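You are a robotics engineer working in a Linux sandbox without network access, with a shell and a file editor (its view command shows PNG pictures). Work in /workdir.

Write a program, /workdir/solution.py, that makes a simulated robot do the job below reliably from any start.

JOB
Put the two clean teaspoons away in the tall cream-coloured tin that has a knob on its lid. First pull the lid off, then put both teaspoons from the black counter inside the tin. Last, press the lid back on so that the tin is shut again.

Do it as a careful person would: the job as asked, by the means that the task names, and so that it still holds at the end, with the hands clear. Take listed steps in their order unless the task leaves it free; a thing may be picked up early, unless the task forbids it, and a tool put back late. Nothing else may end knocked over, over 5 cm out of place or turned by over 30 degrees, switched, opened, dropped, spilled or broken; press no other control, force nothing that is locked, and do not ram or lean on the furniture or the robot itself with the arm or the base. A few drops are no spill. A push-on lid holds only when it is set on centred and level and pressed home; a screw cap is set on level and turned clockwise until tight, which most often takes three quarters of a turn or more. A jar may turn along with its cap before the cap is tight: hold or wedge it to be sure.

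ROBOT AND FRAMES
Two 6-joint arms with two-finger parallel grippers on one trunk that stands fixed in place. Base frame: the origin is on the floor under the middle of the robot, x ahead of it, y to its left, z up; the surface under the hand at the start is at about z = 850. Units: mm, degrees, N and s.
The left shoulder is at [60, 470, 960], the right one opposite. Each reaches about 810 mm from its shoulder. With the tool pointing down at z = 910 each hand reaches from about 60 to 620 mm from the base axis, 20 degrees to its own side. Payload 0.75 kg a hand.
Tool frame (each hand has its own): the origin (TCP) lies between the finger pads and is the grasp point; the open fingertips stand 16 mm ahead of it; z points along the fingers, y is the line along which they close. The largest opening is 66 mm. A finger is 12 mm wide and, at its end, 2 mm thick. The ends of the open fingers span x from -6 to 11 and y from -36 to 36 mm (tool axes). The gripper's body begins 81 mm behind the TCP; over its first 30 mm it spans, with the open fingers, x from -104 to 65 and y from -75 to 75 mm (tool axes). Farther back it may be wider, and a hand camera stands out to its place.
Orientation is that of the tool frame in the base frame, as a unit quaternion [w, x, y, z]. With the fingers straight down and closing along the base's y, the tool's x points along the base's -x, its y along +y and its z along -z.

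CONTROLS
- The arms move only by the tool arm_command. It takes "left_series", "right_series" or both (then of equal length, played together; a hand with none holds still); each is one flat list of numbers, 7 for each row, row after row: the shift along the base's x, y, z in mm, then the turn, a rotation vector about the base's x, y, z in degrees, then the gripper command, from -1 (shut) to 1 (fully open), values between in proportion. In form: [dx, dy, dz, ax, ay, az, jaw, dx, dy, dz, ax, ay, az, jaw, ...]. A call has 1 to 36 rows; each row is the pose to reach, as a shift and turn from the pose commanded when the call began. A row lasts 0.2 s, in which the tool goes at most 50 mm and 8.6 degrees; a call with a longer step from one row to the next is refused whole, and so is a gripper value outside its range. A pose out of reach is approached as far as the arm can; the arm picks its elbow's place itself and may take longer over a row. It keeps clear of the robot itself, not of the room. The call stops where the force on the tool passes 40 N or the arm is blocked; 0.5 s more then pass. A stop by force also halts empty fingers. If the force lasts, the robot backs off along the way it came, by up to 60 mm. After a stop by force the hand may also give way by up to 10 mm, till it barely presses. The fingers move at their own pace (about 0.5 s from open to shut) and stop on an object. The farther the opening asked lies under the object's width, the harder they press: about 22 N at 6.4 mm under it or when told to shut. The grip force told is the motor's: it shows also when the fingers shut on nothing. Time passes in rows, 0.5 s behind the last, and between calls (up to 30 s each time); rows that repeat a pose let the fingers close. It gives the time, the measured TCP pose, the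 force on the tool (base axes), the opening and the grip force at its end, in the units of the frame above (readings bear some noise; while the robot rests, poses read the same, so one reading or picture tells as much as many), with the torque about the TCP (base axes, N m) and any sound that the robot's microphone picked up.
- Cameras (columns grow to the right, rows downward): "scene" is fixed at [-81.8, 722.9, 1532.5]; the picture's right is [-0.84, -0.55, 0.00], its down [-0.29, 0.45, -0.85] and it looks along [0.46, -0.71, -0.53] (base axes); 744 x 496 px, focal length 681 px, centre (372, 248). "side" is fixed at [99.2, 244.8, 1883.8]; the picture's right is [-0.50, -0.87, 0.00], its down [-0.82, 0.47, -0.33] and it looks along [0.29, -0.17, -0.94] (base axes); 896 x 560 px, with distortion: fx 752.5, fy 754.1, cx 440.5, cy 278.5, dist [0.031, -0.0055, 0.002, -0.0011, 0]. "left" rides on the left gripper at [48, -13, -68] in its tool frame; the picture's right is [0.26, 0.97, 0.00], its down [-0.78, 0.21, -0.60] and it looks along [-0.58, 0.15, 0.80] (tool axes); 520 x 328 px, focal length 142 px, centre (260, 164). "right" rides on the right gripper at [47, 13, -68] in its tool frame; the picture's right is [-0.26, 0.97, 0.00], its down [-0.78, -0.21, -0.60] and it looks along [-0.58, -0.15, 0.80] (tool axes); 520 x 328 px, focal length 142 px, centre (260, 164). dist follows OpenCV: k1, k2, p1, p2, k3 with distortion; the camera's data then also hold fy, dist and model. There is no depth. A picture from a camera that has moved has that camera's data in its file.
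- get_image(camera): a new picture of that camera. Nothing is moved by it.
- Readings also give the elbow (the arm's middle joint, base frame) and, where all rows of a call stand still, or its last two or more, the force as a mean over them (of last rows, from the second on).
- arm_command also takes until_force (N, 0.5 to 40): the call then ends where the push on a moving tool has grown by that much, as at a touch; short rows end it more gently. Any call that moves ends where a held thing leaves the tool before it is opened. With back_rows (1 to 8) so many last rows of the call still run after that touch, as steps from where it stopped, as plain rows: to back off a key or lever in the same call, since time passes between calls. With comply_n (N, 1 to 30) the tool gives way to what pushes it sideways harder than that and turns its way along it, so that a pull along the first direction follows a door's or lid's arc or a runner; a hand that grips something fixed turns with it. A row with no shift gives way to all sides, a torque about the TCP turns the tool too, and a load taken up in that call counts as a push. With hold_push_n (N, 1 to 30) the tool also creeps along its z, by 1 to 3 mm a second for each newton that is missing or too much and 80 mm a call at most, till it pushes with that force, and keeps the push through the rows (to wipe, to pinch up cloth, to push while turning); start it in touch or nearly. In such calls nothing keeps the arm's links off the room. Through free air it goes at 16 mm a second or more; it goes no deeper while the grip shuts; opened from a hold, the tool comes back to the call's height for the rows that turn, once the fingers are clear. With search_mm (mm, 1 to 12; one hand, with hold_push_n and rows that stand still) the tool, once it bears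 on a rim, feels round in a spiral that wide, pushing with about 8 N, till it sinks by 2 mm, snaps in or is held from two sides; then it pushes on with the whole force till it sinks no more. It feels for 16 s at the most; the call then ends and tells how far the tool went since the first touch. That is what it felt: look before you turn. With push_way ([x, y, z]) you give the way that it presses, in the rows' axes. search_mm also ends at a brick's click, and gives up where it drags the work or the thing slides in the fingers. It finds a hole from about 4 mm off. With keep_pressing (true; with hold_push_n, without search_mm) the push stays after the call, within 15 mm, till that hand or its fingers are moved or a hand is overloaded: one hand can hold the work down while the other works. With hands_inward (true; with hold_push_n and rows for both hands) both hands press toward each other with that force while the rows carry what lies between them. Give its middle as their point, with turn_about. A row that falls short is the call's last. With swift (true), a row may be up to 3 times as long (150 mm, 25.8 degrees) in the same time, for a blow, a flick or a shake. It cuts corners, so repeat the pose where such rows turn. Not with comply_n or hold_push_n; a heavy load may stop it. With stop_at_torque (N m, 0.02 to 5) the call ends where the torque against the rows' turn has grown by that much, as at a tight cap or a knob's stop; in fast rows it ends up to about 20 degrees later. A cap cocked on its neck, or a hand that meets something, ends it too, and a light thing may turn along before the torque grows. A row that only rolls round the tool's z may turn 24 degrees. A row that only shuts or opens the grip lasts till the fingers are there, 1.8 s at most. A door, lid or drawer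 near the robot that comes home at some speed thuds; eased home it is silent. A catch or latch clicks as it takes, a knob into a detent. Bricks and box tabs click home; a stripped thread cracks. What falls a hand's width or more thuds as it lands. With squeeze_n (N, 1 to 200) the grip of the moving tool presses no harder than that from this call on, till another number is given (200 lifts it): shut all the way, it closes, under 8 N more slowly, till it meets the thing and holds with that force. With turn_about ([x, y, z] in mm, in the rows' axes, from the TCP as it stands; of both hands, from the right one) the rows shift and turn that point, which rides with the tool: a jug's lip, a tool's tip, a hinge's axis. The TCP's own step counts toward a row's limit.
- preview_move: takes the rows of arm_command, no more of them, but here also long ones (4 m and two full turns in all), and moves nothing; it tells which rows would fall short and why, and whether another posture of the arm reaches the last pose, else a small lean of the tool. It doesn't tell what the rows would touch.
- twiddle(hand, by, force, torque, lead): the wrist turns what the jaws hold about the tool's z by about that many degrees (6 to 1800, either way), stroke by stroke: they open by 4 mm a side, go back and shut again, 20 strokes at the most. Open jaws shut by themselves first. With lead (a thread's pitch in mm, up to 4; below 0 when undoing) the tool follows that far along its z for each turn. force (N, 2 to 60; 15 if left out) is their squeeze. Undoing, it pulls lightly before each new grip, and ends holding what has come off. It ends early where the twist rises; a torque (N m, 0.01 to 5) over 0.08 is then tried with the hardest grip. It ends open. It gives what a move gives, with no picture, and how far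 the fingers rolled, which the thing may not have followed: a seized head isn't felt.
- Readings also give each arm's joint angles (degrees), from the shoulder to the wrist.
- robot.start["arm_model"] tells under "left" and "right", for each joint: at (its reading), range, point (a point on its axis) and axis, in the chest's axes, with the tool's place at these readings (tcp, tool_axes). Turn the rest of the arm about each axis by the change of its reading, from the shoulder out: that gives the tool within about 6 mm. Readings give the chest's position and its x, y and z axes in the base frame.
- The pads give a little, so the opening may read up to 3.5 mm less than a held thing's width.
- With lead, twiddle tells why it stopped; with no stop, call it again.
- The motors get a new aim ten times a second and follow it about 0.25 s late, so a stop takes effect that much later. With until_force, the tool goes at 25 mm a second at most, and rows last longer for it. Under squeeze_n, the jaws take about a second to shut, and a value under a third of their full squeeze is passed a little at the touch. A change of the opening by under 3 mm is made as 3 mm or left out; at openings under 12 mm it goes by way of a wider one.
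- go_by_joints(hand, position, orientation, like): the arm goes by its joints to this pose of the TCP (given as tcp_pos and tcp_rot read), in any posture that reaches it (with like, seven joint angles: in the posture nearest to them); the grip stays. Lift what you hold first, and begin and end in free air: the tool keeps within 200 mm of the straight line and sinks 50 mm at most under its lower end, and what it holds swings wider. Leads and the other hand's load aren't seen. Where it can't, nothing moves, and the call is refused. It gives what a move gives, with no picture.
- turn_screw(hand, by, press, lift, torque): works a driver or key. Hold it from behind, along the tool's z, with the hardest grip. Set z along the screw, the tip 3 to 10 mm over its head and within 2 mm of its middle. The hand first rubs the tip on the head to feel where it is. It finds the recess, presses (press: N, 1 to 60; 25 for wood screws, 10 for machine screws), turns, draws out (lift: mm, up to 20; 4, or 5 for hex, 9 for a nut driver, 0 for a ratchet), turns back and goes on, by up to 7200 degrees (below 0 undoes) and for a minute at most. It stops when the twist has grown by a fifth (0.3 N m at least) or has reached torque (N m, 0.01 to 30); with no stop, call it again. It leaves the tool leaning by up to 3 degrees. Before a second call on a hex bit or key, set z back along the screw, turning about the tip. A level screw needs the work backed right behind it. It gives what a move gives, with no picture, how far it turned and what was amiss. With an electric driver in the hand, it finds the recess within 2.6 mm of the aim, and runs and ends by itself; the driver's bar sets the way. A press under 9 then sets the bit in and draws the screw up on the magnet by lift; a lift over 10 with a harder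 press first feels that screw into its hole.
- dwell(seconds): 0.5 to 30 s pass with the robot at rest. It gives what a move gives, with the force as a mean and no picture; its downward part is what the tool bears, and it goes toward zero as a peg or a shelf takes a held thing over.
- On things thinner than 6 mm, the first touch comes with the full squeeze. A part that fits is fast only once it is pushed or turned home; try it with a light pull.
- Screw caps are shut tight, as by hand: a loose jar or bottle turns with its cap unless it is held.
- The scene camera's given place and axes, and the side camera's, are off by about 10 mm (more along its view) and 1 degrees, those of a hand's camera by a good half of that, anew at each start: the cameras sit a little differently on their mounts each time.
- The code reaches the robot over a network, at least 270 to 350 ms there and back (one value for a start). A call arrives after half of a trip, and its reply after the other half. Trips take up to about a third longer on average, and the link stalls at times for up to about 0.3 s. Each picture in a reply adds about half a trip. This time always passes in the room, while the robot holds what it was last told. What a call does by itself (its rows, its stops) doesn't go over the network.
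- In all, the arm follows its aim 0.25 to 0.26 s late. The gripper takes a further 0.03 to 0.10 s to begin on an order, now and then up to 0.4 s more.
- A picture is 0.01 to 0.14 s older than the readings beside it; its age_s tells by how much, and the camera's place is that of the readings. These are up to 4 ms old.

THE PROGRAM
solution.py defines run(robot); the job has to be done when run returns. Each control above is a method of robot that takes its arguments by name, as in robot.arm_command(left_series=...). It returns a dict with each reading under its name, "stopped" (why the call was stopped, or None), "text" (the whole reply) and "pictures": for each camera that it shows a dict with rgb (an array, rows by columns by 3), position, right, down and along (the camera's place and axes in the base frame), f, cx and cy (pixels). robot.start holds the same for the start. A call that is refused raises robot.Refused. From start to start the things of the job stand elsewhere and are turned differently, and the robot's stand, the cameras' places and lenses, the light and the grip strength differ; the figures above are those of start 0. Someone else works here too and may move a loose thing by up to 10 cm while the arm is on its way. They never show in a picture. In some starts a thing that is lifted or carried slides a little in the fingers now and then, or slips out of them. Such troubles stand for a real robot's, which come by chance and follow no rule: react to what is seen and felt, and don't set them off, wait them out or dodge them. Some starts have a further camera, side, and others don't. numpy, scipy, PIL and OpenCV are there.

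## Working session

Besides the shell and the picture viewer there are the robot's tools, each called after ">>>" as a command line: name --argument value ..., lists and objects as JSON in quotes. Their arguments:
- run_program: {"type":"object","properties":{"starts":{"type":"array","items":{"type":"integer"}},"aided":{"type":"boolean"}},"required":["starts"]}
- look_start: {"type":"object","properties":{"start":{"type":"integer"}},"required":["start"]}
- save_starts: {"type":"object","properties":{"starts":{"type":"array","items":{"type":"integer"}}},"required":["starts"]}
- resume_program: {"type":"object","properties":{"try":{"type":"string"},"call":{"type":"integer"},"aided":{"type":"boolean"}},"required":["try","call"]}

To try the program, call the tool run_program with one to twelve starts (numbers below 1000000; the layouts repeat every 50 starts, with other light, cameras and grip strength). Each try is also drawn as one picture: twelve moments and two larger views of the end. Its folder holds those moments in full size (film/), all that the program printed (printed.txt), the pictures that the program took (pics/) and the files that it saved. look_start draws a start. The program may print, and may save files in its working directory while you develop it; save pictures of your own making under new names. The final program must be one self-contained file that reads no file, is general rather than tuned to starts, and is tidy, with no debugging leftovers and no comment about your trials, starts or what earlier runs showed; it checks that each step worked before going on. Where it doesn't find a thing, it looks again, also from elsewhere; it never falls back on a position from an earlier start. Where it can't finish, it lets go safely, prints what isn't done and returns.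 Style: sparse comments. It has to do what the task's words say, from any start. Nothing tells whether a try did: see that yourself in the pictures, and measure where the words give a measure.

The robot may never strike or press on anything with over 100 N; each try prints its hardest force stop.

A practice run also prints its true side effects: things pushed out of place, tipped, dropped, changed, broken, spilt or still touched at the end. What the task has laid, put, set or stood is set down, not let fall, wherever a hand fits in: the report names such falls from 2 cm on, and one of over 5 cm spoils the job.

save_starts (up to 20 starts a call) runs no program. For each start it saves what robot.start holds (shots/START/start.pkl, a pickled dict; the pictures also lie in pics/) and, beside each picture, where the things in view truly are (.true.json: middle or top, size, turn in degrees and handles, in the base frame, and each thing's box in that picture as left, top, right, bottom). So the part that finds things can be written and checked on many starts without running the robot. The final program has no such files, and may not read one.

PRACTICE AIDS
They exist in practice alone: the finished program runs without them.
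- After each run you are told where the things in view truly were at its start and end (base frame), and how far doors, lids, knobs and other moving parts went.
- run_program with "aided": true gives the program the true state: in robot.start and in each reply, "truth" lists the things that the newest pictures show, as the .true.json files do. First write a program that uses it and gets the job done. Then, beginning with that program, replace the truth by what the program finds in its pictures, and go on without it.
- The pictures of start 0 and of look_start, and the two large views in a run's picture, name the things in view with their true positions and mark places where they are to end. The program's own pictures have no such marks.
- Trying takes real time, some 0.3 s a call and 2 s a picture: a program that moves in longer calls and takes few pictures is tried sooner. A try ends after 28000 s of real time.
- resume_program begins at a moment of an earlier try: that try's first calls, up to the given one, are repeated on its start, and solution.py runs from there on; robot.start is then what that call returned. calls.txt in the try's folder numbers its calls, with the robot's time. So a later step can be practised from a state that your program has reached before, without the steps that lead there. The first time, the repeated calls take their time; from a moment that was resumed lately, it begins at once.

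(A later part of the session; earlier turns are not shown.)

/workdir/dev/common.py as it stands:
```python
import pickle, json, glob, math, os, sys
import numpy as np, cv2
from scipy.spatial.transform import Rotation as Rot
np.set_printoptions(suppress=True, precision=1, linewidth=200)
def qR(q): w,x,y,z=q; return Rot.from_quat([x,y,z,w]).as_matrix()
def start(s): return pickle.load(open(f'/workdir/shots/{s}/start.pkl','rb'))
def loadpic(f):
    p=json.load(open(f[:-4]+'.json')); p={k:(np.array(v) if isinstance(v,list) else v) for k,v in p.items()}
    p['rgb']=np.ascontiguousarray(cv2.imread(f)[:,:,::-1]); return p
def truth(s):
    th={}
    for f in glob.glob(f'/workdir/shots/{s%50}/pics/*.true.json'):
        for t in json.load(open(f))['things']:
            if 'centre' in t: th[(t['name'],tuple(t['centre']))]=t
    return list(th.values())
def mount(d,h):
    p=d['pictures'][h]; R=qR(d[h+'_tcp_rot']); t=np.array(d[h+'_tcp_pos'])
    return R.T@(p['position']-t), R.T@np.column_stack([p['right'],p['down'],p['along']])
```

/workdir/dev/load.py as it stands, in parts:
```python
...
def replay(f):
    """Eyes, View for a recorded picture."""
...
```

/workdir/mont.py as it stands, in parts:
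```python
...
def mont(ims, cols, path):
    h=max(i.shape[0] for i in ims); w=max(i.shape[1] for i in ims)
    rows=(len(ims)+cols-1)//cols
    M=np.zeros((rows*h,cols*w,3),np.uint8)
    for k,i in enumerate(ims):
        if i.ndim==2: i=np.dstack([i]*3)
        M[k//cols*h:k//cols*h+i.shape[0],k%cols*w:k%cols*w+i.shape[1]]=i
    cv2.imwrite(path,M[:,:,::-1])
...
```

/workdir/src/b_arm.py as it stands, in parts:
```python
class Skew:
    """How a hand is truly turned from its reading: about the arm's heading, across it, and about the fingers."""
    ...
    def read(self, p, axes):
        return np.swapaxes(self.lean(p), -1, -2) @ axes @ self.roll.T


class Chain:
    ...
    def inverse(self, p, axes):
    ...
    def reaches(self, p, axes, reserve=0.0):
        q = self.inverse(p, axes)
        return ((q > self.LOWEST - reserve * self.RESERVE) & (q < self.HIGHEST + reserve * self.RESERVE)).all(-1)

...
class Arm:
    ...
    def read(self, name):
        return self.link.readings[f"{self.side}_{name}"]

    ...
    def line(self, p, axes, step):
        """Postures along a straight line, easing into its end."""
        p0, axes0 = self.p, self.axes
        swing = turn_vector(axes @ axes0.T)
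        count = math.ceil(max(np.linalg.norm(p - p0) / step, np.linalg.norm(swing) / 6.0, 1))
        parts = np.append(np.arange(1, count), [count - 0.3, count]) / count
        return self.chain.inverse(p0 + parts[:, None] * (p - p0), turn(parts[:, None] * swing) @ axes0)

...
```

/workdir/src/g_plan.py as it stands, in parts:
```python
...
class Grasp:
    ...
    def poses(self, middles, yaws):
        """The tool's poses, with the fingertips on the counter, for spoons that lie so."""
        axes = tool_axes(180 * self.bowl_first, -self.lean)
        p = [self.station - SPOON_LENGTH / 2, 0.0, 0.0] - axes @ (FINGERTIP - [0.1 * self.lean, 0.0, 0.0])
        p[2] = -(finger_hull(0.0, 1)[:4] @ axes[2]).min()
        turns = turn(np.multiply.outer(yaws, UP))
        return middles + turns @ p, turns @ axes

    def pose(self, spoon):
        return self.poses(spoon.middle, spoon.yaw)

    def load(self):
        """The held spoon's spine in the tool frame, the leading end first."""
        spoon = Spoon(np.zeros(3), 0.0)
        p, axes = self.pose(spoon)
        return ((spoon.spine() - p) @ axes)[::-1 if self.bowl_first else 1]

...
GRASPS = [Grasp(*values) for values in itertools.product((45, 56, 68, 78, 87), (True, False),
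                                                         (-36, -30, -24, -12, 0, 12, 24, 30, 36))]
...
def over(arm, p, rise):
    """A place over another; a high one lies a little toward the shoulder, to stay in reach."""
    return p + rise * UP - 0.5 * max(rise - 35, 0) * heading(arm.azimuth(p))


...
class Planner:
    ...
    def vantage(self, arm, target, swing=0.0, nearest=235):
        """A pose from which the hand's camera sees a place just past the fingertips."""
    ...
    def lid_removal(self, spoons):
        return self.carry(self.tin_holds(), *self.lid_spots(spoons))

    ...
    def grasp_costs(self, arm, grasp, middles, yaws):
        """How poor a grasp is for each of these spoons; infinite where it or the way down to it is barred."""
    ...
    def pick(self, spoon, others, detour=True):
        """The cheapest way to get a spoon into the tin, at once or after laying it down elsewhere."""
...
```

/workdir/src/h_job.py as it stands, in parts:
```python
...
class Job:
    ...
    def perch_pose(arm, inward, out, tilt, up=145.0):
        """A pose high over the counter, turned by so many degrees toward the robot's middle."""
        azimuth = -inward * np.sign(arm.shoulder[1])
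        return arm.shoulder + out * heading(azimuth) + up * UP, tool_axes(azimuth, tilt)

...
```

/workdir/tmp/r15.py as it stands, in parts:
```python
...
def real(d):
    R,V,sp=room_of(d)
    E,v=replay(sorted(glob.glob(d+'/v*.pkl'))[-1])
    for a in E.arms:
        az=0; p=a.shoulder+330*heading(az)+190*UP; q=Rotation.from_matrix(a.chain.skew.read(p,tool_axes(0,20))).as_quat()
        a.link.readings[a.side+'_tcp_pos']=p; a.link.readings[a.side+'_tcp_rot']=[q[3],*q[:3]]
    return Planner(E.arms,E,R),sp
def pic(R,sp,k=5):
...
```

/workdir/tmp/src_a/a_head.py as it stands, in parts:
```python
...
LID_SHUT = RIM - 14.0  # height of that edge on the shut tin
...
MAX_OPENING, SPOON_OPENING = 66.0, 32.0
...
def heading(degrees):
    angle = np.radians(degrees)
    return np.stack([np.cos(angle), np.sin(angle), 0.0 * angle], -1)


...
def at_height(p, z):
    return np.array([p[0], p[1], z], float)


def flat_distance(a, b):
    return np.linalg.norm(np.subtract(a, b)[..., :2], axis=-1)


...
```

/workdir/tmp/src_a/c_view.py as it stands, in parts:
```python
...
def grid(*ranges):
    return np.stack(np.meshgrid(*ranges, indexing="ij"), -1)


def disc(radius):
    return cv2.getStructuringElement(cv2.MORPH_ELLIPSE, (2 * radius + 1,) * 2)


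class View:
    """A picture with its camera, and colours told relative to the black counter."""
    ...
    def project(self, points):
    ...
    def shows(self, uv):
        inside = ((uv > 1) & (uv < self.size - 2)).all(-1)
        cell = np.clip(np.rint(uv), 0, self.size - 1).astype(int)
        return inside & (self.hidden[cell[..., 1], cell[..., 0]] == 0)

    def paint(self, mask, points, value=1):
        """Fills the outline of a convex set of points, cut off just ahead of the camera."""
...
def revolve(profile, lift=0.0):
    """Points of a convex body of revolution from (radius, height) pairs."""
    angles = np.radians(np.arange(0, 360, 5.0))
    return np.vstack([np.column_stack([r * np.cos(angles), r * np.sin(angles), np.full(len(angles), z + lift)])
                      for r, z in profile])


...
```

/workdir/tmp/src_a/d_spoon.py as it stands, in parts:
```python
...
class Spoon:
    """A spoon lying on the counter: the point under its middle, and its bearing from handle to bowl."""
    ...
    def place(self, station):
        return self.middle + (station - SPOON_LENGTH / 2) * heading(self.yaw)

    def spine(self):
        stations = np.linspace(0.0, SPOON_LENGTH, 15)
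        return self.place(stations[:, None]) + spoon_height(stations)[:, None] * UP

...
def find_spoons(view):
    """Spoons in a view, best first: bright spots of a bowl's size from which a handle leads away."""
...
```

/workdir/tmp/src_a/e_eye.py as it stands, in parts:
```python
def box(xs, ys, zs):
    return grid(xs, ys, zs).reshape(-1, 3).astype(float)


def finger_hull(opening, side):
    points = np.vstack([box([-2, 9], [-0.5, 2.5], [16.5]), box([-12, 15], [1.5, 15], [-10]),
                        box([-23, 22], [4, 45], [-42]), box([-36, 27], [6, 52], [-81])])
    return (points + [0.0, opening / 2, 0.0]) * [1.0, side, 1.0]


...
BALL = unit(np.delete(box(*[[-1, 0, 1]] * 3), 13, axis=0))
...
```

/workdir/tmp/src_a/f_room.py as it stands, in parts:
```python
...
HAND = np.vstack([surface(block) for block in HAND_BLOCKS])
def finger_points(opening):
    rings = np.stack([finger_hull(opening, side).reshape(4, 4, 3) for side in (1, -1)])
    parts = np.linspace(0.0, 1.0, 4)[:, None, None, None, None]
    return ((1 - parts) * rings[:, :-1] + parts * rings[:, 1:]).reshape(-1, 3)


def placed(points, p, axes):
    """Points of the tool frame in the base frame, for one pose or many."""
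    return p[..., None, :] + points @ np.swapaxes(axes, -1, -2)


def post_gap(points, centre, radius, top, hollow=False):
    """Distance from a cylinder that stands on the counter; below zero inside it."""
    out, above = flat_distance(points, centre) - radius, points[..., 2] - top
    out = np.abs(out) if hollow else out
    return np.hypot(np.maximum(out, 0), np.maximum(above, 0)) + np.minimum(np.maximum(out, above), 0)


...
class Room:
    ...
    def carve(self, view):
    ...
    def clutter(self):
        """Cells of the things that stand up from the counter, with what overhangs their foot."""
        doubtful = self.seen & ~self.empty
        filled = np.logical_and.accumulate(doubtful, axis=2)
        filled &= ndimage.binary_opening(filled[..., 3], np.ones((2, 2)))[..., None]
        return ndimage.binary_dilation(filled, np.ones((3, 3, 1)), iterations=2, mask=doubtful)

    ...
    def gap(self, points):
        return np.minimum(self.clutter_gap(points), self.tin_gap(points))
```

```bash
cd /workdir; grep -n 'spoons\|TROUBLE\|^stow\|^carry\|detour' runs/050_start1036/dbg.txt | sed 's/  */ /g' | cut -c1-200; cat > tmp/r29.py <<'E'
exec(open('/workdir/tmp/r15.py').read().split("if __name__=='__main__':\n    P")[0])
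P,sp=real('runs/050_start1036'); R=P.room; R.lid=None
s=Spoon(np.array([348,-239,850.]),-96)
im,px=pic(R,sp,8); cv2.line(im,px(s.place(0)),px(s.place(140)),(0,255,255),2)
mont([im[250:,500:1500]],1,'tmp/s.png')
for arm in P.arms:
  for g in GRASPS:
    p,axes=g.poses(s.middle[None],[s.yaw])
    places=np.array([over(arm,p,r) for r in (-12,0,35,70,100)])
    ok=arm.chain.reaches(places,axes).all()
    if not ok: continue
    hand=placed(HAND,places[1:],axes); f=placed(finger_points(SPOON_OPENING),places[1:],axes)
    print(arm.side,g.station,g.bowl_first,g.lean,'hand',R.gap(hand).min().round(),(hand[...,2]-850).min().round(),'fing',np.where(f[...,2]>900,R.gap(f),99).min().round(), P.grasp_costs(arm,g,s.middle[None],[s.yaw]).round(), end=' | ')
E
python3 tmp/r29.py | sed 's/| /\n/g' | awk 'NR%2==1' | head -70
```

```text
43:spoons [(array([411.3, 162. , 850. ]), 272, 1.0), (array([ 430.8, -231.5, 850. ]), 271, 1.0)]
47:carry right [ 656. -176. 850.] 51 0 28.832996240606906
93:stow left Grasp(station=45, bowl_first=True, lean=0) 45.12216564886814
129:spoons []
135:stow right Grasp(station=45, bowl_first=True, lean=12) 38.17104139612883
146:TROUBLE stow_spoon a teaspoon is not where it was
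177:spoons [(array([ 340.7, -251. , 850. ]), 266, 0.74)]
178:TROUBLE stow_spoon there is no way to get a teaspoon into the tin
207:spoons [(array([ 351. , -230.3, 850. ]), 267, 0.82)]
208:TROUBLE stow_spoon there is no way to get a teaspoon into the tin
237:spoons [(array([ 340.7, -251. , 850. ]), 266, 0.75)]
238:TROUBLE stow_spoon there is no way to get a teaspoon into the tin
267:spoons [(array([ 351. , -230.8, 850. ]), 266, 0.83)]
268:TROUBLE stow_spoon there is no way to get a teaspoon into the tin
277:carry right [ 658.8 -178.8 850. ] 51 0 9.581145343922259
right 45 True -36 hand -7.0 34.0 fing -4.0 [inf] 
right 45 True -24 hand 14.0 53.0 fing -4.0 [inf] 
right 45 True 0 hand 4.0 82.0 fing -4.0 [inf] 
right 45 True 24 hand -30.0 60.0 fing -4.0 [inf] 
right 45 True 36 hand -30.0 29.0 fing 4.0 [inf] 
right 45 False -30 hand -12.0 43.0 fing -4.0 [inf] 
right 45 False -12 hand 28.0 69.0 fing -4.0 [inf] 
right 45 False 12 hand -12.0 87.0 fing -4.0 [inf] 
right 45 False 30 hand -26.0 44.0 fing -4.0 [inf] 
right 56 True -36 hand -12.0 34.0 fing -4.0 [inf] 
right 56 True -24 hand 7.0 53.0 fing -4.0 [inf] 
right 56 True 0 hand 14.0 82.0 fing -4.0 [inf] 
right 56 True 24 hand -29.0 60.0 fing -4.0 [inf] 
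right 56 True 36 hand -29.0 29.0 fing -4.0 [inf] 
right 56 False -30 hand -4.0 43.0 fing -4.0 [inf] 
right 56 False -12 hand 28.0 69.0 fing -4.0 [inf] 
right 56 False 12 hand -16.0 87.0 fing -4.0 [inf] 
right 56 False 30 hand -29.0 44.0 fing -4.0 [inf] 
right 68 True -36 hand -14.0 34.0 fing -4.0 [inf] 
right 68 True -24 hand -4.0 53.0 fing -4.0 [inf] 
right 68 True 0 hand 23.0 82.0 fing -4.0 [inf] 
right 68 True 24 hand -20.0 60.0 fing -4.0 [inf] 
right 68 True 36 hand -29.0 29.0 fing -4.0 [inf] 
right 68 False -30 hand 4.0 43.0 fing -4.0 [inf] 
right 68 False -12 hand 12.0 69.0 fing -4.0 [inf] 
right 68 False 12 hand -16.0 87.0 fing -4.0 [inf] 
right 68 False 30 hand -26.0 44.0 fing -4.0 [inf] 
right 78 True -36 hand -20.0 34.0 fing -4.0 [inf] 
right 78 True -24 hand -12.0 53.0 fing -4.0 [inf] 
right 78 True 0 hand 25.0 82.0 fing -4.0 [inf] 
right 78 True 24 hand -14.0 60.0 fing -4.0 [inf] 
right 78 True 36 hand -29.0 29.0 fing -4.0 [inf] 
right 78 False -30 hand 11.0 43.0 fing -4.0 [inf] 
right 78 False -12 hand 4.0 69.0 fing -4.0 [inf] 
right 78 False 12 hand -14.0 87.0 fing -4.0 [inf] 
right 78 False 30 hand -25.0 44.0 fing -4.0 [inf] 
right 87 True -36 hand -25.0 34.0 fing -4.0 [inf] 
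right 87 True -24 hand -14.0 53.0 fing -4.0 [inf] 
right 87 True 0 hand 19.0 82.0 fing -4.0 [inf] 
right 87 True 24 hand -7.0 60.0 fing -4.0 [inf] 
right 87 True 36 hand -25.0 29.0 fing -4.0 [inf] 
right 87 False -30 hand 16.0 43.0 fing -4.0 [inf] 
right 87 False -12 hand -4.0 69.0 fing -4.0 [inf] 
right 87 False 12 hand -16.0 87.0 fing -4.0 [inf] 
right 87 False 30 hand -23.0 44.0 fing -4.0 [inf] 
right 38 True 36 hand -30.0 29.0 fing -4.0 [inf] 
```

View /workdir/tmp/s.png

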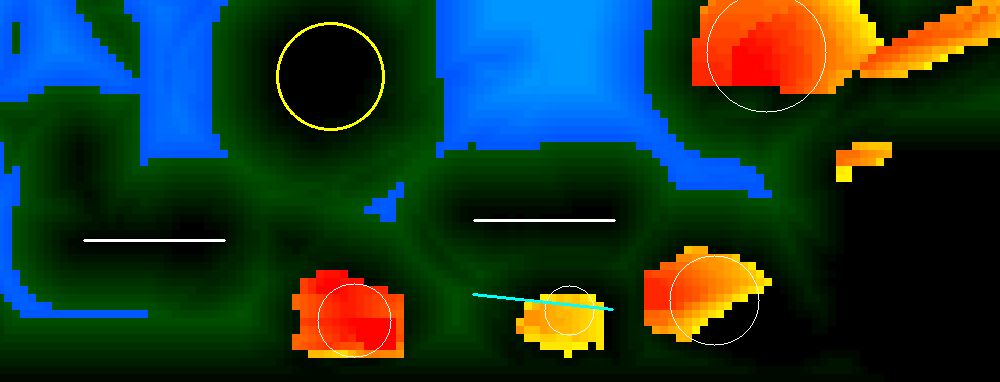

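View /workdir/runs/050_start1036/film.png

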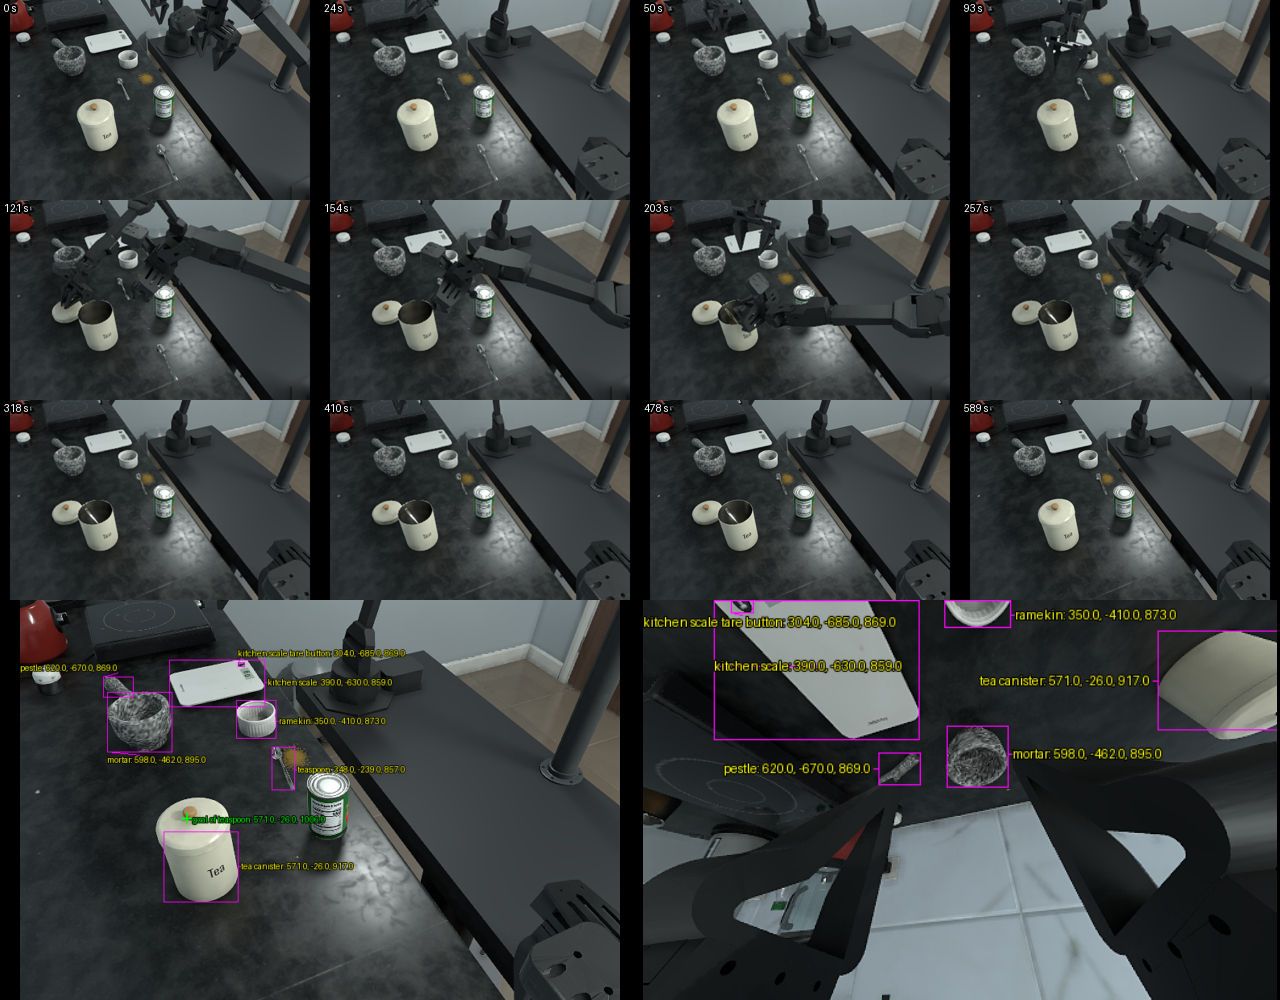

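```bash
cd /workdir; cat dev/load.py | head -40; cat > tmp/r30.py <<'E'
exec(open('/workdir/tmp/r15.py').read().split("if __name__=='__main__':\n    P")[0])
for d in sorted(glob.glob('runs/050*')+glob.glob('runs/046*')):
    P,sp=real(d); R=P.room; sh=sp[0].middle-[410,200,850]
    H=R.clutter(); H=np.where(H.any(2),(H.shape[2]-H[...,::-1].argmax(2))*8,0)
    o=[]
    for c,r in (((340,-215),50),((350,-360),40),((330,0),30)):
        m=flat_distance(R.cells[:,:,0],np.array([*c,850.])+sh)<r; o.append(int(H[m].max()))
    print(d[5:],sh[:2],o,end='; ',flush=True)
E
python3 tmp/r30.py
```

```text
import os, sys, glob, json, pickle
_cwd=os.getcwd(); os.chdir('/workdir/tmp')
for _f in sorted(glob.glob('/workdir/src/[a-z]_*.py')):
    exec(compile(open(_f).read(),_f,'exec'),globals())
    if _f.endswith('a_head.py'): exec(open('/workdir/src/dbg.py').read(),globals())
os.chdir(_cwd)
sys.path[:0]=['/workdir','/workdir/dev']
from common import start, loadpic, truth, qR
from mont import mont
def draw(view, pts, col=(255,0,0), im=None, k=1, g=0.7):
    if im is None: im=cv2.resize((255*np.clip((view.rgb-4)/255,0,1)**g).astype(np.uint8),None,fx=k,fy=k,interpolation=cv2.INTER_CUBIC)
    if len(pts):
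        for p in (view.project(pts)+.5)*k-.5:
            if np.abs(p).max()<5000: cv2.circle(im,(int(round(p[0])),int(round(p[1]))),0 if k<2 else 1,col,-1)
    return im
def replay(f):
    """Eyes, View for a recorded picture."""
    name, picture, r, mounts, neutral, count = pickle.load(open(f,'rb'))
    class Rb: start=dict(r, pictures={'left':picture,'right':picture})
    L=Link(Rb); arms=[Arm(L,s) for s in('left','right')]; E=Eyes(L,arms); E.mounts=mounts; E.neutrals={k:list(np.reshape(neutral.get(k,[]),(-1,3))) for k in ('left','right','scene','side')}
    if isinstance(count,tuple):
        for a,k in zip(arms,count[1]):
            a.chain.skew=Skew(a.shoulder,k if k.ndim==1 else np.zeros(3))
            if k.ndim==2: a.chain.skew.roll=k
    global record; record=lambda *a:None
    v=E.look(name,picture); v.name=name; v.truth=r.get('truth'); v.file=f
    return E,v
def views(run): return [replay(f)[1] for f in sorted(glob.glob(f'/workdir/runs/{run}/v*.pkl'))]
def masked(v,k=1):
    im=draw(v,[],k=1); c,_=cv2.findContours(v.hidden,cv2.RETR_LIST,cv2.CHAIN_APPROX_SIMPLE); cv2.drawContours(im,c,-1,(0,255,255),1); return cv2.resize(im,None,fx=k,fy=k,interpolation=cv2.INTER_AREA)
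046_start1012 [50.  0.] [152, 144, 168]; 046_start1013 [50.  0.] [168, 152, 168]; 046_start1014 [  0. -50.] [56, 128, 168]; 046_start1015 [ 0. 50.] [56, 136, 168]; 046_start1016 [50.  0.] [120, 144, 168]; 046_start1017 [50. 50.] [152, 168, 168]; 046_start1018 [50. 50.] [136, 168, 168]; 046_start1019 [ 0. 50.] [80, 136, 168]; 046_start1020 [ 0. 50.] [48, 168, 168]; 046_start1021 [ 0. 50.] [48, 144, 168]; 046_start1022 [50.  0.] [136, 112, 168]; 046_start1023 [ 0. 50.] [120, 168, 168]; 050_start1036 [  0. -50.] [72, 128, 168]; 050_start1037 [ 0. 50.] [56, 168, 152]; 050_start1038 [ 0. 50.] [56, 168, 168]; 050_start1039 [ 0. 50.] [56, 168, 168]; 050_start1040 [ 0. 50.] [104, 168, 144]; 050_start1041 [  0. -50.] [64, 136, 160]; 050_start1042 [50.  0.] [88, 136, 168]; 050_start1043 [50.  0.] [72, 152, 168]; 050_start1044 [ 50. -50.] [40, 128, 168]; 050_start1045 [  0. -50.] [64, 136, 168]; 050_start1046 [  0. -50.] [56, 168, 168]; 050_start1047 [ 0. 50.] [48, 168, 168]; 
```

```bash
cd /workdir; cat > tmp/r31.py <<'E'
exec(open('/workdir/tmp/r15.py').read().split("if __name__=='__main__':\n    P")[0])
OBJ=(((330,0),37,110),((350,-360),45,46),((598,-412),60,90),((750,500),80,68))
def cases(P,sp,rng):
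    sh=sp[0].middle-[410,200,850]
    for k in (0,1):
        for a in range(0,360,30):
            s=Spoon(sp[k].middle+rng.uniform(55,100)*heading(a+rng.uniform(-15,15)),sp[k].yaw+rng.uniform(-12,12))
            S=s.spine()
            g=min([flat_distance(S,np.array([*c,850.])+sh).min()-r for c,r,h in OBJ]+[flat_distance(S,P.room.tin).min()-53,flat_distance(S,P.room.lid).min()-56])
            yield k,a,s,g
def true_gap(P,sp,arm,grasp,s):
    sh=sp[0].middle-[410,200,850]; p,axes=grasp.pose(s)
    pts=placed(np.vstack([HAND,finger_points(SPOON_OPENING)]),np.array([over(arm,p,r) for r in (0,35,70,100)]),axes)
    return min(post_gap(pts,np.array([*c,850.])+sh,r,850+h).min() for c,r,h in OBJ)
if __name__=='__main__':
  rng=np.random.default_rng(0); C={}
  for d in sorted(sum((glob.glob(f'runs/{r}*') for r in sys.argv[1:]),[]))[::2]:
    P,sp=real(d); R=P.room
    R.lid=at_height(R.tin,LID_SHUT); R.lid=P.lid_removal(sp).spot
    cache={}; P.drop=lambda arm,g,f=P.drop:cache[arm.side,g] if (arm.side,g) in cache else cache.setdefault((arm.side,g),f(arm,g))
    out=''
    for k,a,s,g in cases(P,sp,rng):
        if g<18: c=' '
        else:
            try:
                pk=P.pick(s,[]); c='d' if pk.stage else '.'
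                if true_gap(P,sp,pk.arm,pk.grasp,s)<8: c='!'
            except Failure: c='X'
        out+=c+('|' if a==330 else ''); C[c]=C.get(c,0)+1
    print(d[5:],(sp[0].middle-[410,200,850])[:2],out,flush=True)
  print(C)
E
time python3 tmp/r31.py 050 046
```

```text
046_start1012 [50.  0.] ............|  XX..XX .  |
046_start1014 [  0. -50.] ............|.   .... ...|
046_start1016 [50.  0.] ..........  |d....dddX...|
046_start1018 [50. 50.] .........  .|d.  ..X  ...|
046_start1020 [ 0. 50.] ............|......d.....|
046_start1022 [50.  0.] .......... .|.....dX  ...|
050_start1036 [  0. -50.] ........ ...|.....dX. ...|
050_start1038 [ 0. 50.] ............|.....d......|
050_start1040 [ 0. 50.] ............|.....ddX  ..|
050_start1042 [50.  0.] ............|.  ...d  ...|
050_start1044 [ 50. -50.] ............|............|
050_start1046 [  0. -50.] ............|........ ...|
{'.': 238, ' ': 29, 'X': 9, 'd': 12}
real	6m59.371s
user	6m47.305s
sys	0m12.282s
```

```bash
cd /workdir; cat src/d_spoon.py; ls tmp/x_*; sed -n '136,178p' runs/050_start1036/dbg.txt | grep -n 'view' | tr '\n' ' '; cat dev/vs.py
```

```text
def spoon_height(station):
    """Height over the counter of a lying spoon, so far from the end of its handle."""
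    return np.interp(station, [0, 20, 50, 80, 95, 118, 140], [2.0, 1.5, 6.0, 12.0, 12.0, 9.0, 7.0])


def spoon_outline():
    """Border points of a spoon about its middle, their outward normals and the room inside them."""
    stations = np.arange(6.0, 92, 7)
    widths = np.interp(stations, [10, 25, 40, 55, 70, 90], [5.25, 4.7, 4.0, 3.4, 2.9, 2.5])
    angles = np.radians(np.arange(-135.0, 136, 18))
    places = np.vstack([[[0, 2], [0, -2]], np.column_stack([stations, widths]), np.column_stack([stations, -widths]),
                        np.column_stack([118 + 22 * np.cos(angles), 14.5 * np.sin(angles)])])
    normals = np.vstack([[[-1, 0]] * 2, [[0, 1]] * len(stations), [[0, -1]] * len(stations),
                         unit(np.column_stack([np.cos(angles) / 22, np.sin(angles) / 14.5]))])
    points = np.column_stack([places - [SPOON_LENGTH / 2, 0.0], spoon_height(places[:, 0])])
    room = np.concatenate([[6.0, 6.0], widths, widths, np.full(len(angles), 6.0)])
    return points, np.column_stack([normals, np.zeros(len(normals))]), room


class Spoon:
    """A spoon lying on the counter: the point under its middle, and its bearing from handle to bowl."""

    POINTS, NORMALS, ROOM = spoon_outline()
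    BOWL = POINTS[:, 0] > 26

    def __init__(self, middle, yaw, match=0.0):
        self.middle, self.yaw, self.match = np.array(middle, float), float(yaw), match

    def place(self, station):
        return self.middle + (station - SPOON_LENGTH / 2) * heading(self.yaw)

    def spine(self):
        stations = np.linspace(0.0, SPOON_LENGTH, 15)
        return self.place(stations[:, None]) + spoon_height(stations)[:, None] * UP

    @classmethod
    def levels(cls, view, poses, gap):
        """For poses (x, y, z, yaw): the brightness just inside and outside each border point, and which ones show."""
        local = cls.POINTS + np.stack([-cls.NORMALS * np.minimum(cls.ROOM, gap)[:, None], cls.NORMALS * gap])
        uv = view.project(np.einsum("nij,skj->snki", turn(poses[:, 3:] * UP), local) + poses[:, None, :3])
        streak = round(3.5 / view.pixel(poses[0, :3]))
        return *np.log(sample(view.filled(min(streak, 6)), uv)), view.shows(uv).all(0)

    @classmethod
    def matches(cls, view, poses, close=False):
        """How plainly both handle and bowl stand out. A close view may miss a part, or have glare beside the bowl."""
        inner, outer, shown = cls.levels(view, poses, 5.0)
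        plain = ramp(inner - outer, 0.05, 0.5) * ramp(outer - np.median(outer, axis=1, keepdims=True), 0.8, 0.4)
        plain = np.where(shown, plain, 0.9 if close else 0.3)
        bowl, handle = plain[:, cls.BOWL].mean(1), plain[:, ~cls.BOWL].mean(1)
        return np.minimum(bowl + 0.22 * close, handle) * (shown.mean(1) > 0.3)

    def refitted(self, view, close=False):
        """The best pose near this one. A close view may show only a part, but it tells the distance too."""
        pose = np.append(self.middle, self.yaw)
        ways = np.vstack([np.eye(4)[[0, 1, 3]], np.append(1.5 * unit(self.middle - view.position), 0.0)])
        steps = grid(*[np.arange(-2, 3)] * 3, np.arange(-2, 3) if close else [0]).reshape(-1, 4) @ ways
        for stride in (3.0, 3.0, 2.0, 1.0, 0.5):
            poses = pose + stride * steps
            inner, outer, shown = self.levels(view, poses, max(1.5 * view.pixel(self.middle), 1.2 + stride))
            contrast = (np.tanh(inner - outer) * shown).sum(1) / np.maximum(shown.sum(1), 12)
            pose = poses[np.argmax(contrast - 0.01 * ((poses[:, 2] - self.middle[2]) / 8) ** 2)]
        return Spoon(pose[:3], pose[3], float(self.matches(view, pose[None], close)[0]))


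def find_spoons(view):
    """Spoons in a view, best first: bright spots of a bowl's size from which a handle leads away."""
    spots = grid(np.arange(220.0, 900, 3), np.arange(-750.0, 750, 3), [COUNTER + 9])[:, :, 0]
    uv = view.project(spots)
    level = np.log(sample(view.bright, uv))
    spot = ndimage.gaussian_filter(level, 2.5) - ndimage.gaussian_filter(ndimage.grey_opening(level, 15), 2.5)
    spot *= view.shows(uv) & (np.linalg.norm(spots - view.position, axis=2) < 3.0 * view.focal[0])
    peaks = np.argwhere((spot == ndimage.maximum_filter(spot, 7)) & (spot > 0.25))
    spoons = []
    for i, j in sorted(peaks, key=lambda peak: -spot[tuple(peak)])[:40]:
        poses = grid([-5.0, 0, 5], [-5.0, 0, 5], [COUNTER], np.arange(0.0, 360, 4)).reshape(-1, 4)
        poses[:, :2] += spots[i, j, :2] - 48 * turn(poses[:, 3:] * UP)[:, :2, 0]
        matches = Spoon.matches(view, poses)
        if matches.max() > 0.45:
            pose = poses[np.argmax(matches)]
            spoons.append(Spoon(pose[:3], pose[3]).refitted(view))
    return distinct([spoon for spoon in spoons if spoon.match > 0.55], 20.0)


def distinct(spoons, apart):
    kept = []
    for spoon in sorted(spoons, key=lambda spoon: -spoon.match):
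        if all(flat_distance(spoon.middle, other.middle) > apart for other in kept):
            kept.append(spoon)
    return kept
tmp/x_far.py
tmp/x_relay.py
2:  view 35 left [114] 4:  view 36 left [115] 6:  view 37 right [117] 9:  view 38 right [119] 17:  view 39 left [125] 19:  view 40 left [127] 21:  view 41 left [129] 24:  view 42 right [132] 26:  view 43 right [134] 28:  view 44 right [136] 30:  view 45 scene [138] 31:  view 46 side [139] 33:  view 47 left [141] 35:  view 48 left [143] 38:  view 49 right [146] 40:  view 50 right [148] # usage: vs.py run cols scale n1 n2 ...  (masked views)
exec(open('/workdir/dev/load.py').read())
run=glob.glob(f'/workdir/runs/{sys.argv[1]}*')[0]; ims=[]
for n in sys.argv[4:]:
    v=replay(glob.glob(f'{run}/v{int(n):03d}_*.pkl')[0])[1]; im=masked(v) if not os.environ.get('RAW') else draw(v,[])
    k=float(sys.argv[3])*520/im.shape[1]; im=cv2.resize(im,None,fx=k,fy=k,interpolation=cv2.INTER_AREA if k<1 else cv2.INTER_CUBIC); cv2.putText(im,n,(4,16),0,.55,(255,255,0),1); ims.append(im)
mont(ims,int(sys.argv[2]),'/workdir/tmp/s.png')
```

```bash
cd /workdir; python3 dev/vs.py 050_start1036 3 1.0 37 38 42 43 45 46; cat > tmp/r32.py <<'E'
exec(open('/workdir/dev/load.py').read())
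for n in range(37,51):
    v=replay(glob.glob(f'runs/050_start1036/v{n:03d}_*.pkl')[0])[1]
    print(n,v.name,[(s.middle[:2].round(),round(s.yaw),round(s.match,2)) for s in find_spoons(v)])
E
python3 tmp/r32.py
```

```text
37 right [(array([ 434., -230.]), 274, 1.0)]
38 right []
39 left []
40 left []
41 left []
42 right []
43 right [(array([ 350., -235.]), 268, 0.65)]
44 right []
45 scene [(array([ 341., -251.]), 266, 0.74)]
46 side [(array([ 343., -219.]), 265, 0.62)]
47 left [(array([ 775., -150.]), 138, 0.57)]
48 left []
49 right []
50 right []
```

View /workdir/tmp/s.png

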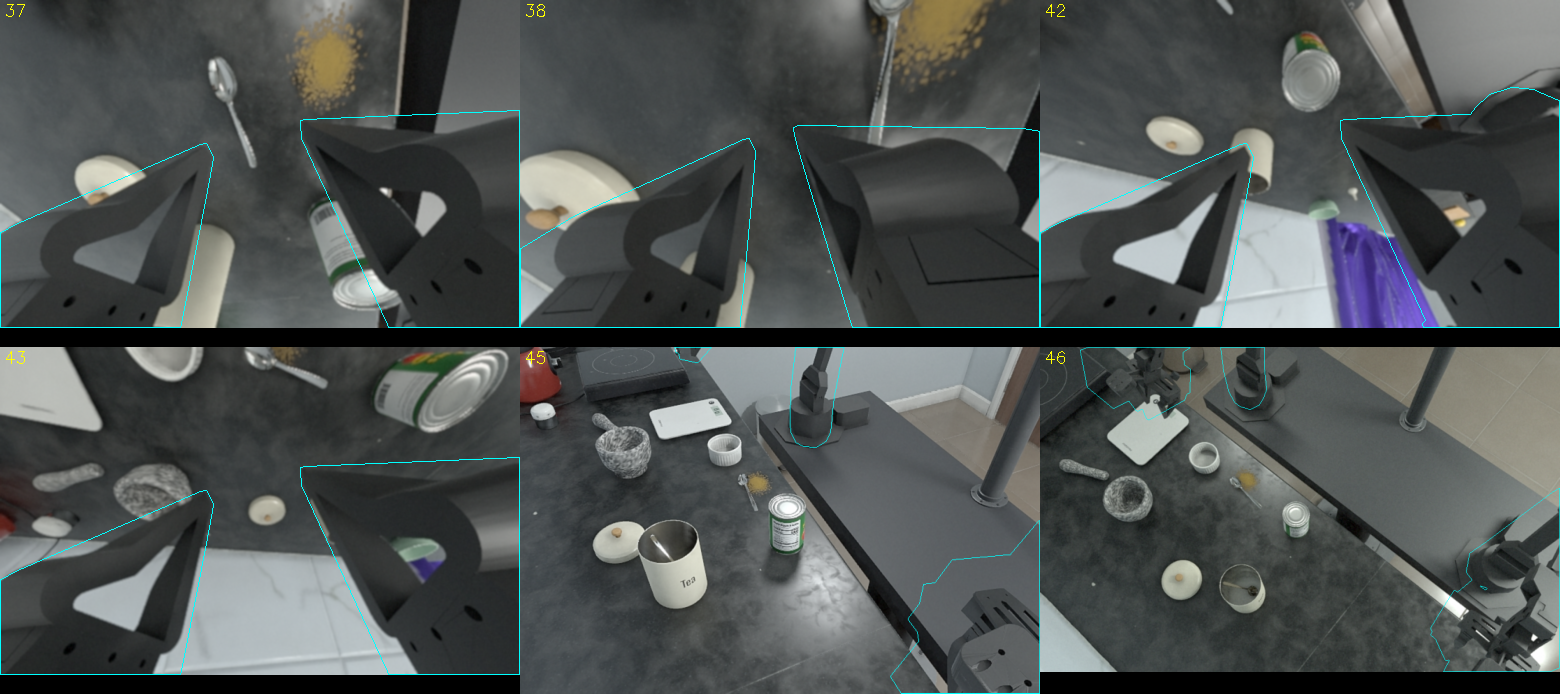

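```bash
cd /workdir; sed -n '1,112p' src/c_view.py; grep -n "def look" -A42 src/e_eye.py
```

```text
def sample(image, uv):
    """Bilinear values of an image at pixel places (column, row)."""
    if image.ndim == 3:
        return np.stack([sample(image[..., k], uv) for k in range(image.shape[2])], -1)
    return ndimage.map_coordinates(image, [uv[..., 1], uv[..., 0]], order=1, mode="nearest")


def ramp(value, low, high):
    return np.clip((value - low) / (high - low), 0.0, 1.0)


def grid(*ranges):
    return np.stack(np.meshgrid(*ranges, indexing="ij"), -1)


def disc(radius):
    return cv2.getStructuringElement(cv2.MORPH_ELLIPSE, (2 * radius + 1,) * 2)


class View:
    """A picture with its camera, and colours told relative to the black counter."""

    def __init__(self, picture, pose=None):
        given = np.array(picture["position"], float), np.column_stack([picture[k] for k in ("right", "down", "along")])
        self.position, self.axes = pose or given
        self.focal = np.array([picture["f"], picture.get("fy", picture["f"])], float)
        self.centre = np.array([picture["cx"], picture["cy"]], float) - 0.5
        self.dist = picture.get("dist")
        self.rgb = cv2.GaussianBlur(np.asarray(picture["rgb"], np.float32), (0, 0), 0.6) + 4.0
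        self.size = np.array(self.rgb.shape[1::-1])
        self.hidden = np.zeros(self.rgb.shape[:2], np.uint8)
        self.fillings = {}
        self.name, self.tool = None, None  # the camera, and the pose of the hand that carries it

    def unskew(self, skew):
        p, axes = self.tool
        swing = skew.true(p, axes) @ axes.T
        self.position, self.axes, self.tool = p + swing @ (self.position - p), swing @ self.axes, (p, swing @ axes)

    def align(self, seen, known):
        """Shifts the camera across its line of sight, so that a thing is seen at its known place."""
        ray = unit(seen - self.position)
        self.position = self.position + np.cross(ray, np.cross(known - seen, ray))

    def project(self, points):
        local = (points - self.position) @ self.axes
        xy = local[..., :2] / np.maximum(local[..., 2:], 1.0)
        if self.dist is not None:
            k1, k2, p1, p2, k3 = self.dist
            x, y = xy[..., 0], xy[..., 1]
            r2 = np.minimum(x * x + y * y, 1.5)
            gain = 1 + r2 * (k1 + r2 * (k2 + r2 * k3))
            xy = np.stack([x * gain + 2 * p1 * x * y + p2 * (r2 + 2 * x * x),
                           y * gain + 2 * p2 * x * y + p1 * (r2 + 2 * y * y)], -1)
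        return self.centre + self.focal * xy

    def ground(self, uv, height):
        """Where the rays through pixels meet a level plane; far away for those that miss it."""
        xy = (uv - self.centre) / self.focal
        rays = np.concatenate([xy, np.ones_like(xy[..., :1])], -1) @ self.axes.T
        return self.position + rays * (height - self.position[2]) / np.minimum(rays[..., 2:], -1e-3)

    def pixel(self, point):
        """Width of a pixel at a place."""
        return max((point - self.position) @ self.axes[:, 2], 20.0) / self.focal[0]

    def filled(self, radius):
        """Brightness with dark streaks filled in, such as polished steel shows."""
        if radius not in self.fillings:
            self.fillings[radius] = cv2.morphologyEx(self.bright, cv2.MORPH_CLOSE, disc(radius))
        return self.fillings[radius]

    def shows(self, uv):
        inside = ((uv > 1) & (uv < self.size - 2)).all(-1)
        cell = np.clip(np.rint(uv), 0, self.size - 1).astype(int)
        return inside & (self.hidden[cell[..., 1], cell[..., 0]] == 0)

    def paint(self, mask, points, value=1):
        """Fills the outline of a convex set of points, cut off just ahead of the camera."""
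        depth = (points - self.position) @ self.axes[:, 2] - 3.0
        ahead, behind = points[depth > 0], points[depth <= 0]
        if len(ahead):
            part = depth[depth > 0][:, None] / (depth[depth > 0][:, None] - depth[depth <= 0])
            cuts = ahead[:, None] + part[..., None] * (behind - ahead[:, None])
            uv = np.clip(self.project(np.vstack([ahead, cuts.reshape(-1, 3)])), -3e4, 3e4)
            cv2.fillConvexPoly(mask, cv2.convexHull(np.rint(uv).astype(np.int32)), value)

    def balance(self, neutrals, close):
        """Maps brightness and hues against the counter's colour, which a close view takes from the earlier ones."""
        uv = grid(np.arange(3.0, self.size[0], 6), np.arange(3.0, self.size[1], 6)).reshape(-1, 2)
        spots = self.ground(uv, COUNTER)
        uv = uv[self.shows(uv) & (np.abs(spots[:, 0] - 590) < 220) & (np.abs(spots[:, 1]) < 650)]
        if neutrals and (close or len(uv) < 200):
            neutral = np.median(neutrals, axis=0)
        else:
            colours = sample(self.rgb, uv) if len(uv) else self.rgb.reshape(-1, 3)
            level = colours.mean(1)
            neutral = np.median(colours[level <= 1.7 * np.percentile(level, 15)], axis=0)
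            neutrals.append(neutral)
        self.neutral = neutral  #D
        relative = cv2.GaussianBlur(self.rgb, (0, 0), 0.7) / neutral
        self.bright = (self.rgb / neutral).mean(2)
        self.warm = np.log(relative[..., 0] / relative[..., 2])
        self.green = 0.5 * np.log(relative[..., 1] ** 2 / (relative[..., 0] * relative[..., 2]))
        self.maps = {
            "cream": ramp(self.bright, 1.35, 2.0) * ramp(self.warm, 0.03, 0.1) * ramp(self.warm, 0.5, 0.36),
            "wood": ramp(self.warm, 0.3, 0.55) * ramp(self.bright, 0.5, 0.8),
        }


def revolve(profile, lift=0.0):
    """Points of a convex body of revolution from (radius, height) pairs."""
48:    def look(self, name, picture=None):  #D
49:    #F def look(self, name):
50-        picture = picture or self.picture(name)  #D
51-        #F picture = self.picture(name)
52-        record(self, name, picture)  #D
53-        pose = None
54-        for arm in self.arms:
55-            if arm.side == name:
56-                pose = arm.p + arm.axes @ self.mounts[name][0], arm.axes @ self.mounts[name][1]
57-        view = View(picture, pose)
58-        view.name = name
59-        view.tool = next(((arm.p, arm.axes) for arm in self.arms if arm.side == name), None)
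60-        for arm in self.arms:
61-            parts = [finger_hull(arm.width, side) for side in (1, -1)]
62-            if arm.side != name:
63-                parts = [part + 14.0 * np.sign(part - part.mean(0)) for part in parts + HAND_BLOCKS]
64-            for part in parts:
65-                view.paint(view.hidden, arm.p + part @ arm.axes.T)
66-            if arm.side != name:
67-                joints = [arm.shoulder - 110 * UP, arm.shoulder, *arm.chain.links(arm.p, arm.axes)]
68-                for ends in zip(joints, joints[1:]):
69-                    view.paint(view.hidden, np.vstack([end + 62 * BALL for end in ends]))
70-        view.hidden = cv2.dilate(view.hidden, np.ones((3, 3), np.uint8))
71-        laden = any(len(arm.load) for arm in self.arms if arm.side == name)
72-        view.balance(self.neutrals[name], close=laden or view.position[2] < COUNTER + 205)
73-        return view
74-
75-    def calibrate(self, arm):
76-        """Fits the camera's mount to the edges of the fingers, seen against the wall at three openings."""
77-        shots = []
78-        for opening in (23.0, 43.0, MAX_OPENING):
79-            arm.grip(opening)
80-            picture = self.picture(arm.side)
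81-            view = View(picture)
82-            shots.append((view, view.rgb.max(2), *finger_edges(arm.width)))
83-        position, axes = self.mounts[arm.side]
84-
85-        def mount(state):
86-            return position + axes @ state[:3], axes @ turn(state[3:])
87-
88-        def edges(shot, state):
89-            view, _, points, directions = shot
90-            view.position, view.axes = mount(state)
91-            uv = view.project(points)
```

```bash
cd /workdir; cat > tmp/r33.py <<'E'
exec(open('/workdir/tmp/r31.py').read().split("if __name__=='__main__':\n  rng")[0])
import copy
def fake(P,sp,arm,p,axes,s):
    sh=sp[0].middle-[410,200,850]; m=P.eyes.mounts[arm.side]
    v=View(dict(position=[0,0,0],right=[1,0,0],down=[0,1,0],along=[0,0,1],f=142,cx=260,cy=164,rgb=np.zeros((328,520,3))),(p+axes@m[0],axes@m[1]))
    v.tool=(p,axes)
    for side in (1,-1): v.paint(v.hidden,p+finger_hull(66,side)@axes.T)
    T=np.ones((328,520),np.uint8)
    v.paint(T,box([275+sh[0],880+sh[0]],[-800,800],[850]),0)
    for c,r,h in OBJ+(((325,-215),42,0.1),): v.paint(T,np.array([*c,850.])+sh+revolve([(r,0),(r,h)]))
    v.paint(T,box([305,475],[-665,-495],[850,868])+sh)
    v.paint(T,at_height(P.room.tin,850)+revolve([(53,0),(53,135)])); v.paint(T,P.room.lid+revolve([(56,0),(56,20),(10,44)]))
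    v.paint(T,np.vstack([q+6*BALL for q in s.spine()])); v.paint(T,s.place(118)+revolve([(20,2),(20,12)]))
    T=cv2.dilate(cv2.morphologyEx(T|v.hidden,cv2.MORPH_CLOSE,disc(6)),disc(3))
    v.T=T; return v
VAR={'none':(), '22':(-22,22), '35':(-35,35), '3':(-40,0,40)}
rng=np.random.default_rng(0)
for d in ['046_start1012','046_start1016','046_start1018','046_start1022','050_start1036','050_start1040']:
    P,sp=real('runs/'+d); R=P.room
    R.lid=at_height(R.tin,LID_SHUT); R.lid=P.lid_removal(sp).spot
    R.things=lambda v:v.T
    cache={}; P.drop=lambda arm,g,f=P.drop:cache[arm.side,g] if (arm.side,g) in cache else cache.setdefault((arm.side,g),f(arm,g))
    base=(R.seen.copy(),R.empty.copy(),R.space.copy()); out={k:'' for k in VAR}
    for a in range(135,260,20):
        s=Spoon(sp[1].middle+rng.uniform(70,100)*heading(a),sp[1].yaw+rng.uniform(-12,12)); sh=sp[0].middle-[410,200,850]
        g=min(flat_distance(s.spine(),np.array([*c,850.])+sh).min()-r for c,r,h in OBJ)
        if g<18: continue
        for k,sw in VAR.items():
            R.seen,R.empty,R.space=(x.copy() for x in base); R.distance=None; V=[]
            for arm in P.arms:
                for w in sw:
                    with contextlib.suppress(Failure): V.append(fake(P,sp,arm,*P.vantage(arm,s.middle,w),s))
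            for v in V: R.carve(v)
            try:
                pk=P.pick(s,[]); c=('d' if pk.stage else '')+str(round(pk.cost))+'/'+str(round(true_gap(P,sp,pk.arm,pk.grasp,s)))
            except Failure: c='X'
            out[k]+=f'{c:>9}({len(V)})'
    print(d); [print(f'  {k:>5}',o,flush=True) for k,o in out.items()]
E
time timeout 570 python3 tmp/r33.py
```

```text
046_start1012
   none    155/25(0)    144/9(0)        X(0)        X(0)
     22     95/42(4)    89/57(4)   112/30(4)    74/40(4)
     35     93/44(4)    89/57(4)   112/30(4)    74/40(4)
      3     88/42(6)    89/23(6)    76/18(6)    61/40(6)
046_start1016
   none    194/32(0)  d153/27(0)  d143/36(0)  d187/43(0)        X(0)
     22    111/49(4)   118/37(4)  d129/36(4)   108/18(4)    67/36(4)
     35    109/57(4)   118/37(4)   114/32(4)   101/37(4)    69/46(3)
      3    106/57(6)   118/37(6)   110/32(6)   101/25(6)    59/46(4)
046_start1018
   none    116/28(0)  d181/28(0)  d177/20(0)        X(0)
     22     95/38(4)    92/50(4)    78/12(4)   137/14(4)
     35     94/45(4)    94/50(4)    75/23(4)    95/56(4)
      3     94/45(6)    92/50(6)    75/23(6)    78/37(6)
046_start1022
   none   d151/15(0)  d157/11(0)        X(0)        X(0)
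     22     90/36(4)    94/57(4)    76/11(4)   140/14(4)
     35     90/36(4)    92/57(4)    71/22(4)    95/57(4)
      3     90/53(6)    86/26(6)    69/22(6)    60/37(6)
050_start1036
   none    156/45(0)  d132/32(0)        X(0)   174/46(0)
     22     97/45(4)    93/42(4)    92/30(4)   113/36(4)
     35     90/45(4)    92/42(4)    92/30(4)    76/36(4)
      3     90/45(6)    89/53(6)    76/18(6)    62/36(6)
050_start1040
   none   d151/31(0)  d143/33(0)  d141/36(0)        X(0)        X(0)
     22    137/48(4)  d124/33(4)   106/20(4)   119/24(4)    63/49(4)
     35   d127/36(4)  d117/44(4)  d123/59(4)   136/49(4)    61/49(4)
      3   d115/36(6)  d113/44(6)   106/20(6)   139/24(6)    61/49(6)
real	6m32.687s
user	6m18.830s
sys	0m11.524s
```

```bash
cd /workdir; cat > tmp/r34.py <<'E'
exec(open('/workdir/tmp/r15.py').read().split("if __name__=='__main__':\n    P")[0])
E,v=replay(sorted(glob.glob('runs/050_start1036/v*.pkl'))[-1])
for a in E.arms: a.chain.skew=Skew(a.shoulder)
G=grid(np.arange(280.,760,20),np.arange(-620.,621,20),[859.])[:,:,0]
def cover(place):
    C=np.zeros(G.shape[:2],int)
    for arm in E.arms:
        p,axes=Job.perch_pose(arm,*place); m=E.mounts[arm.side]
        if not arm.chain.reaches(p,axes): print('no reach',place,arm.chain.inverse(p,axes).round())
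        v=View(dict(position=[0,0,0],right=[1,0,0],down=[0,1,0],along=[0,0,1],f=142,cx=260,cy=164,rgb=np.zeros((328,520,3))),(p+axes@m[0],axes@m[1]))
        for side in (1,-1): v.paint(v.hidden,p+finger_hull(66,side)@axes.T)
        ok=np.linalg.norm(G-v.position,axis=-1)<426
        for d in ([0,0,0],[45,0,0],[-45,0,0],[0,60,0],[0,-60,0]): ok&=v.shows(v.project(G+d))
        C+=ok
    return C
S=[sum(cover(p) for p in s) for s in Job.PERCHES]
N=[cover(p) for p in eval(sys.argv[1])]
for i in range(G.shape[0]-1,-1,-2):
    print(int(G[i,0,0]),' | '.join(''.join('.123456'[c] for c in C[i,:32]) for C in S+N))
E
python3 tmp/r34.py "[(25,290,0,130),(50,330,-5,145)]"
```

```text
740 ........11111111111............. | ...11........................... | ................................ | ................................
700 ....11111111111111.............. | 11111.11........................ | ................................ | ................................
660 ..1111111111111111111........... | 11111111..1111111............... | ................................ | ................................
620 .111111111111111112222222211.... | 11111111111111222211111......... | ................................ | ................................
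580 111111111111112222222222222221.. | 11111112222222211111112211111... | ................................ | ................................
540 ......11111112332222222233333122 | 11111222221111111222222111111221 | .............11111111........... | ................................
500 ...........111112221122222223332 | 11112111111111111222221111122222 | .............11111111........... | .......................1........
460 .........11111111112222222222344 | ...11111111111111111222222222222 | ..1111....1111111111............ | ...........111.........11111....
420 ........111111111111111222333223 | ..........1111111111112233333332 | .11111111111111111.............. | .........11111111...1111111111..
380 ............11111111111111322222 | ..................11111123333332 | 11111111111111111............... | .......1111111111111111111111112
340 ...............11111111111111122 | ..........................123332 | 11111111111111111111............ | .......1111111111111111111111.11
300 ..................111111112211.. | ..........................111222 | ..1111111111111111111111........ | ..........1111111111111111......
```

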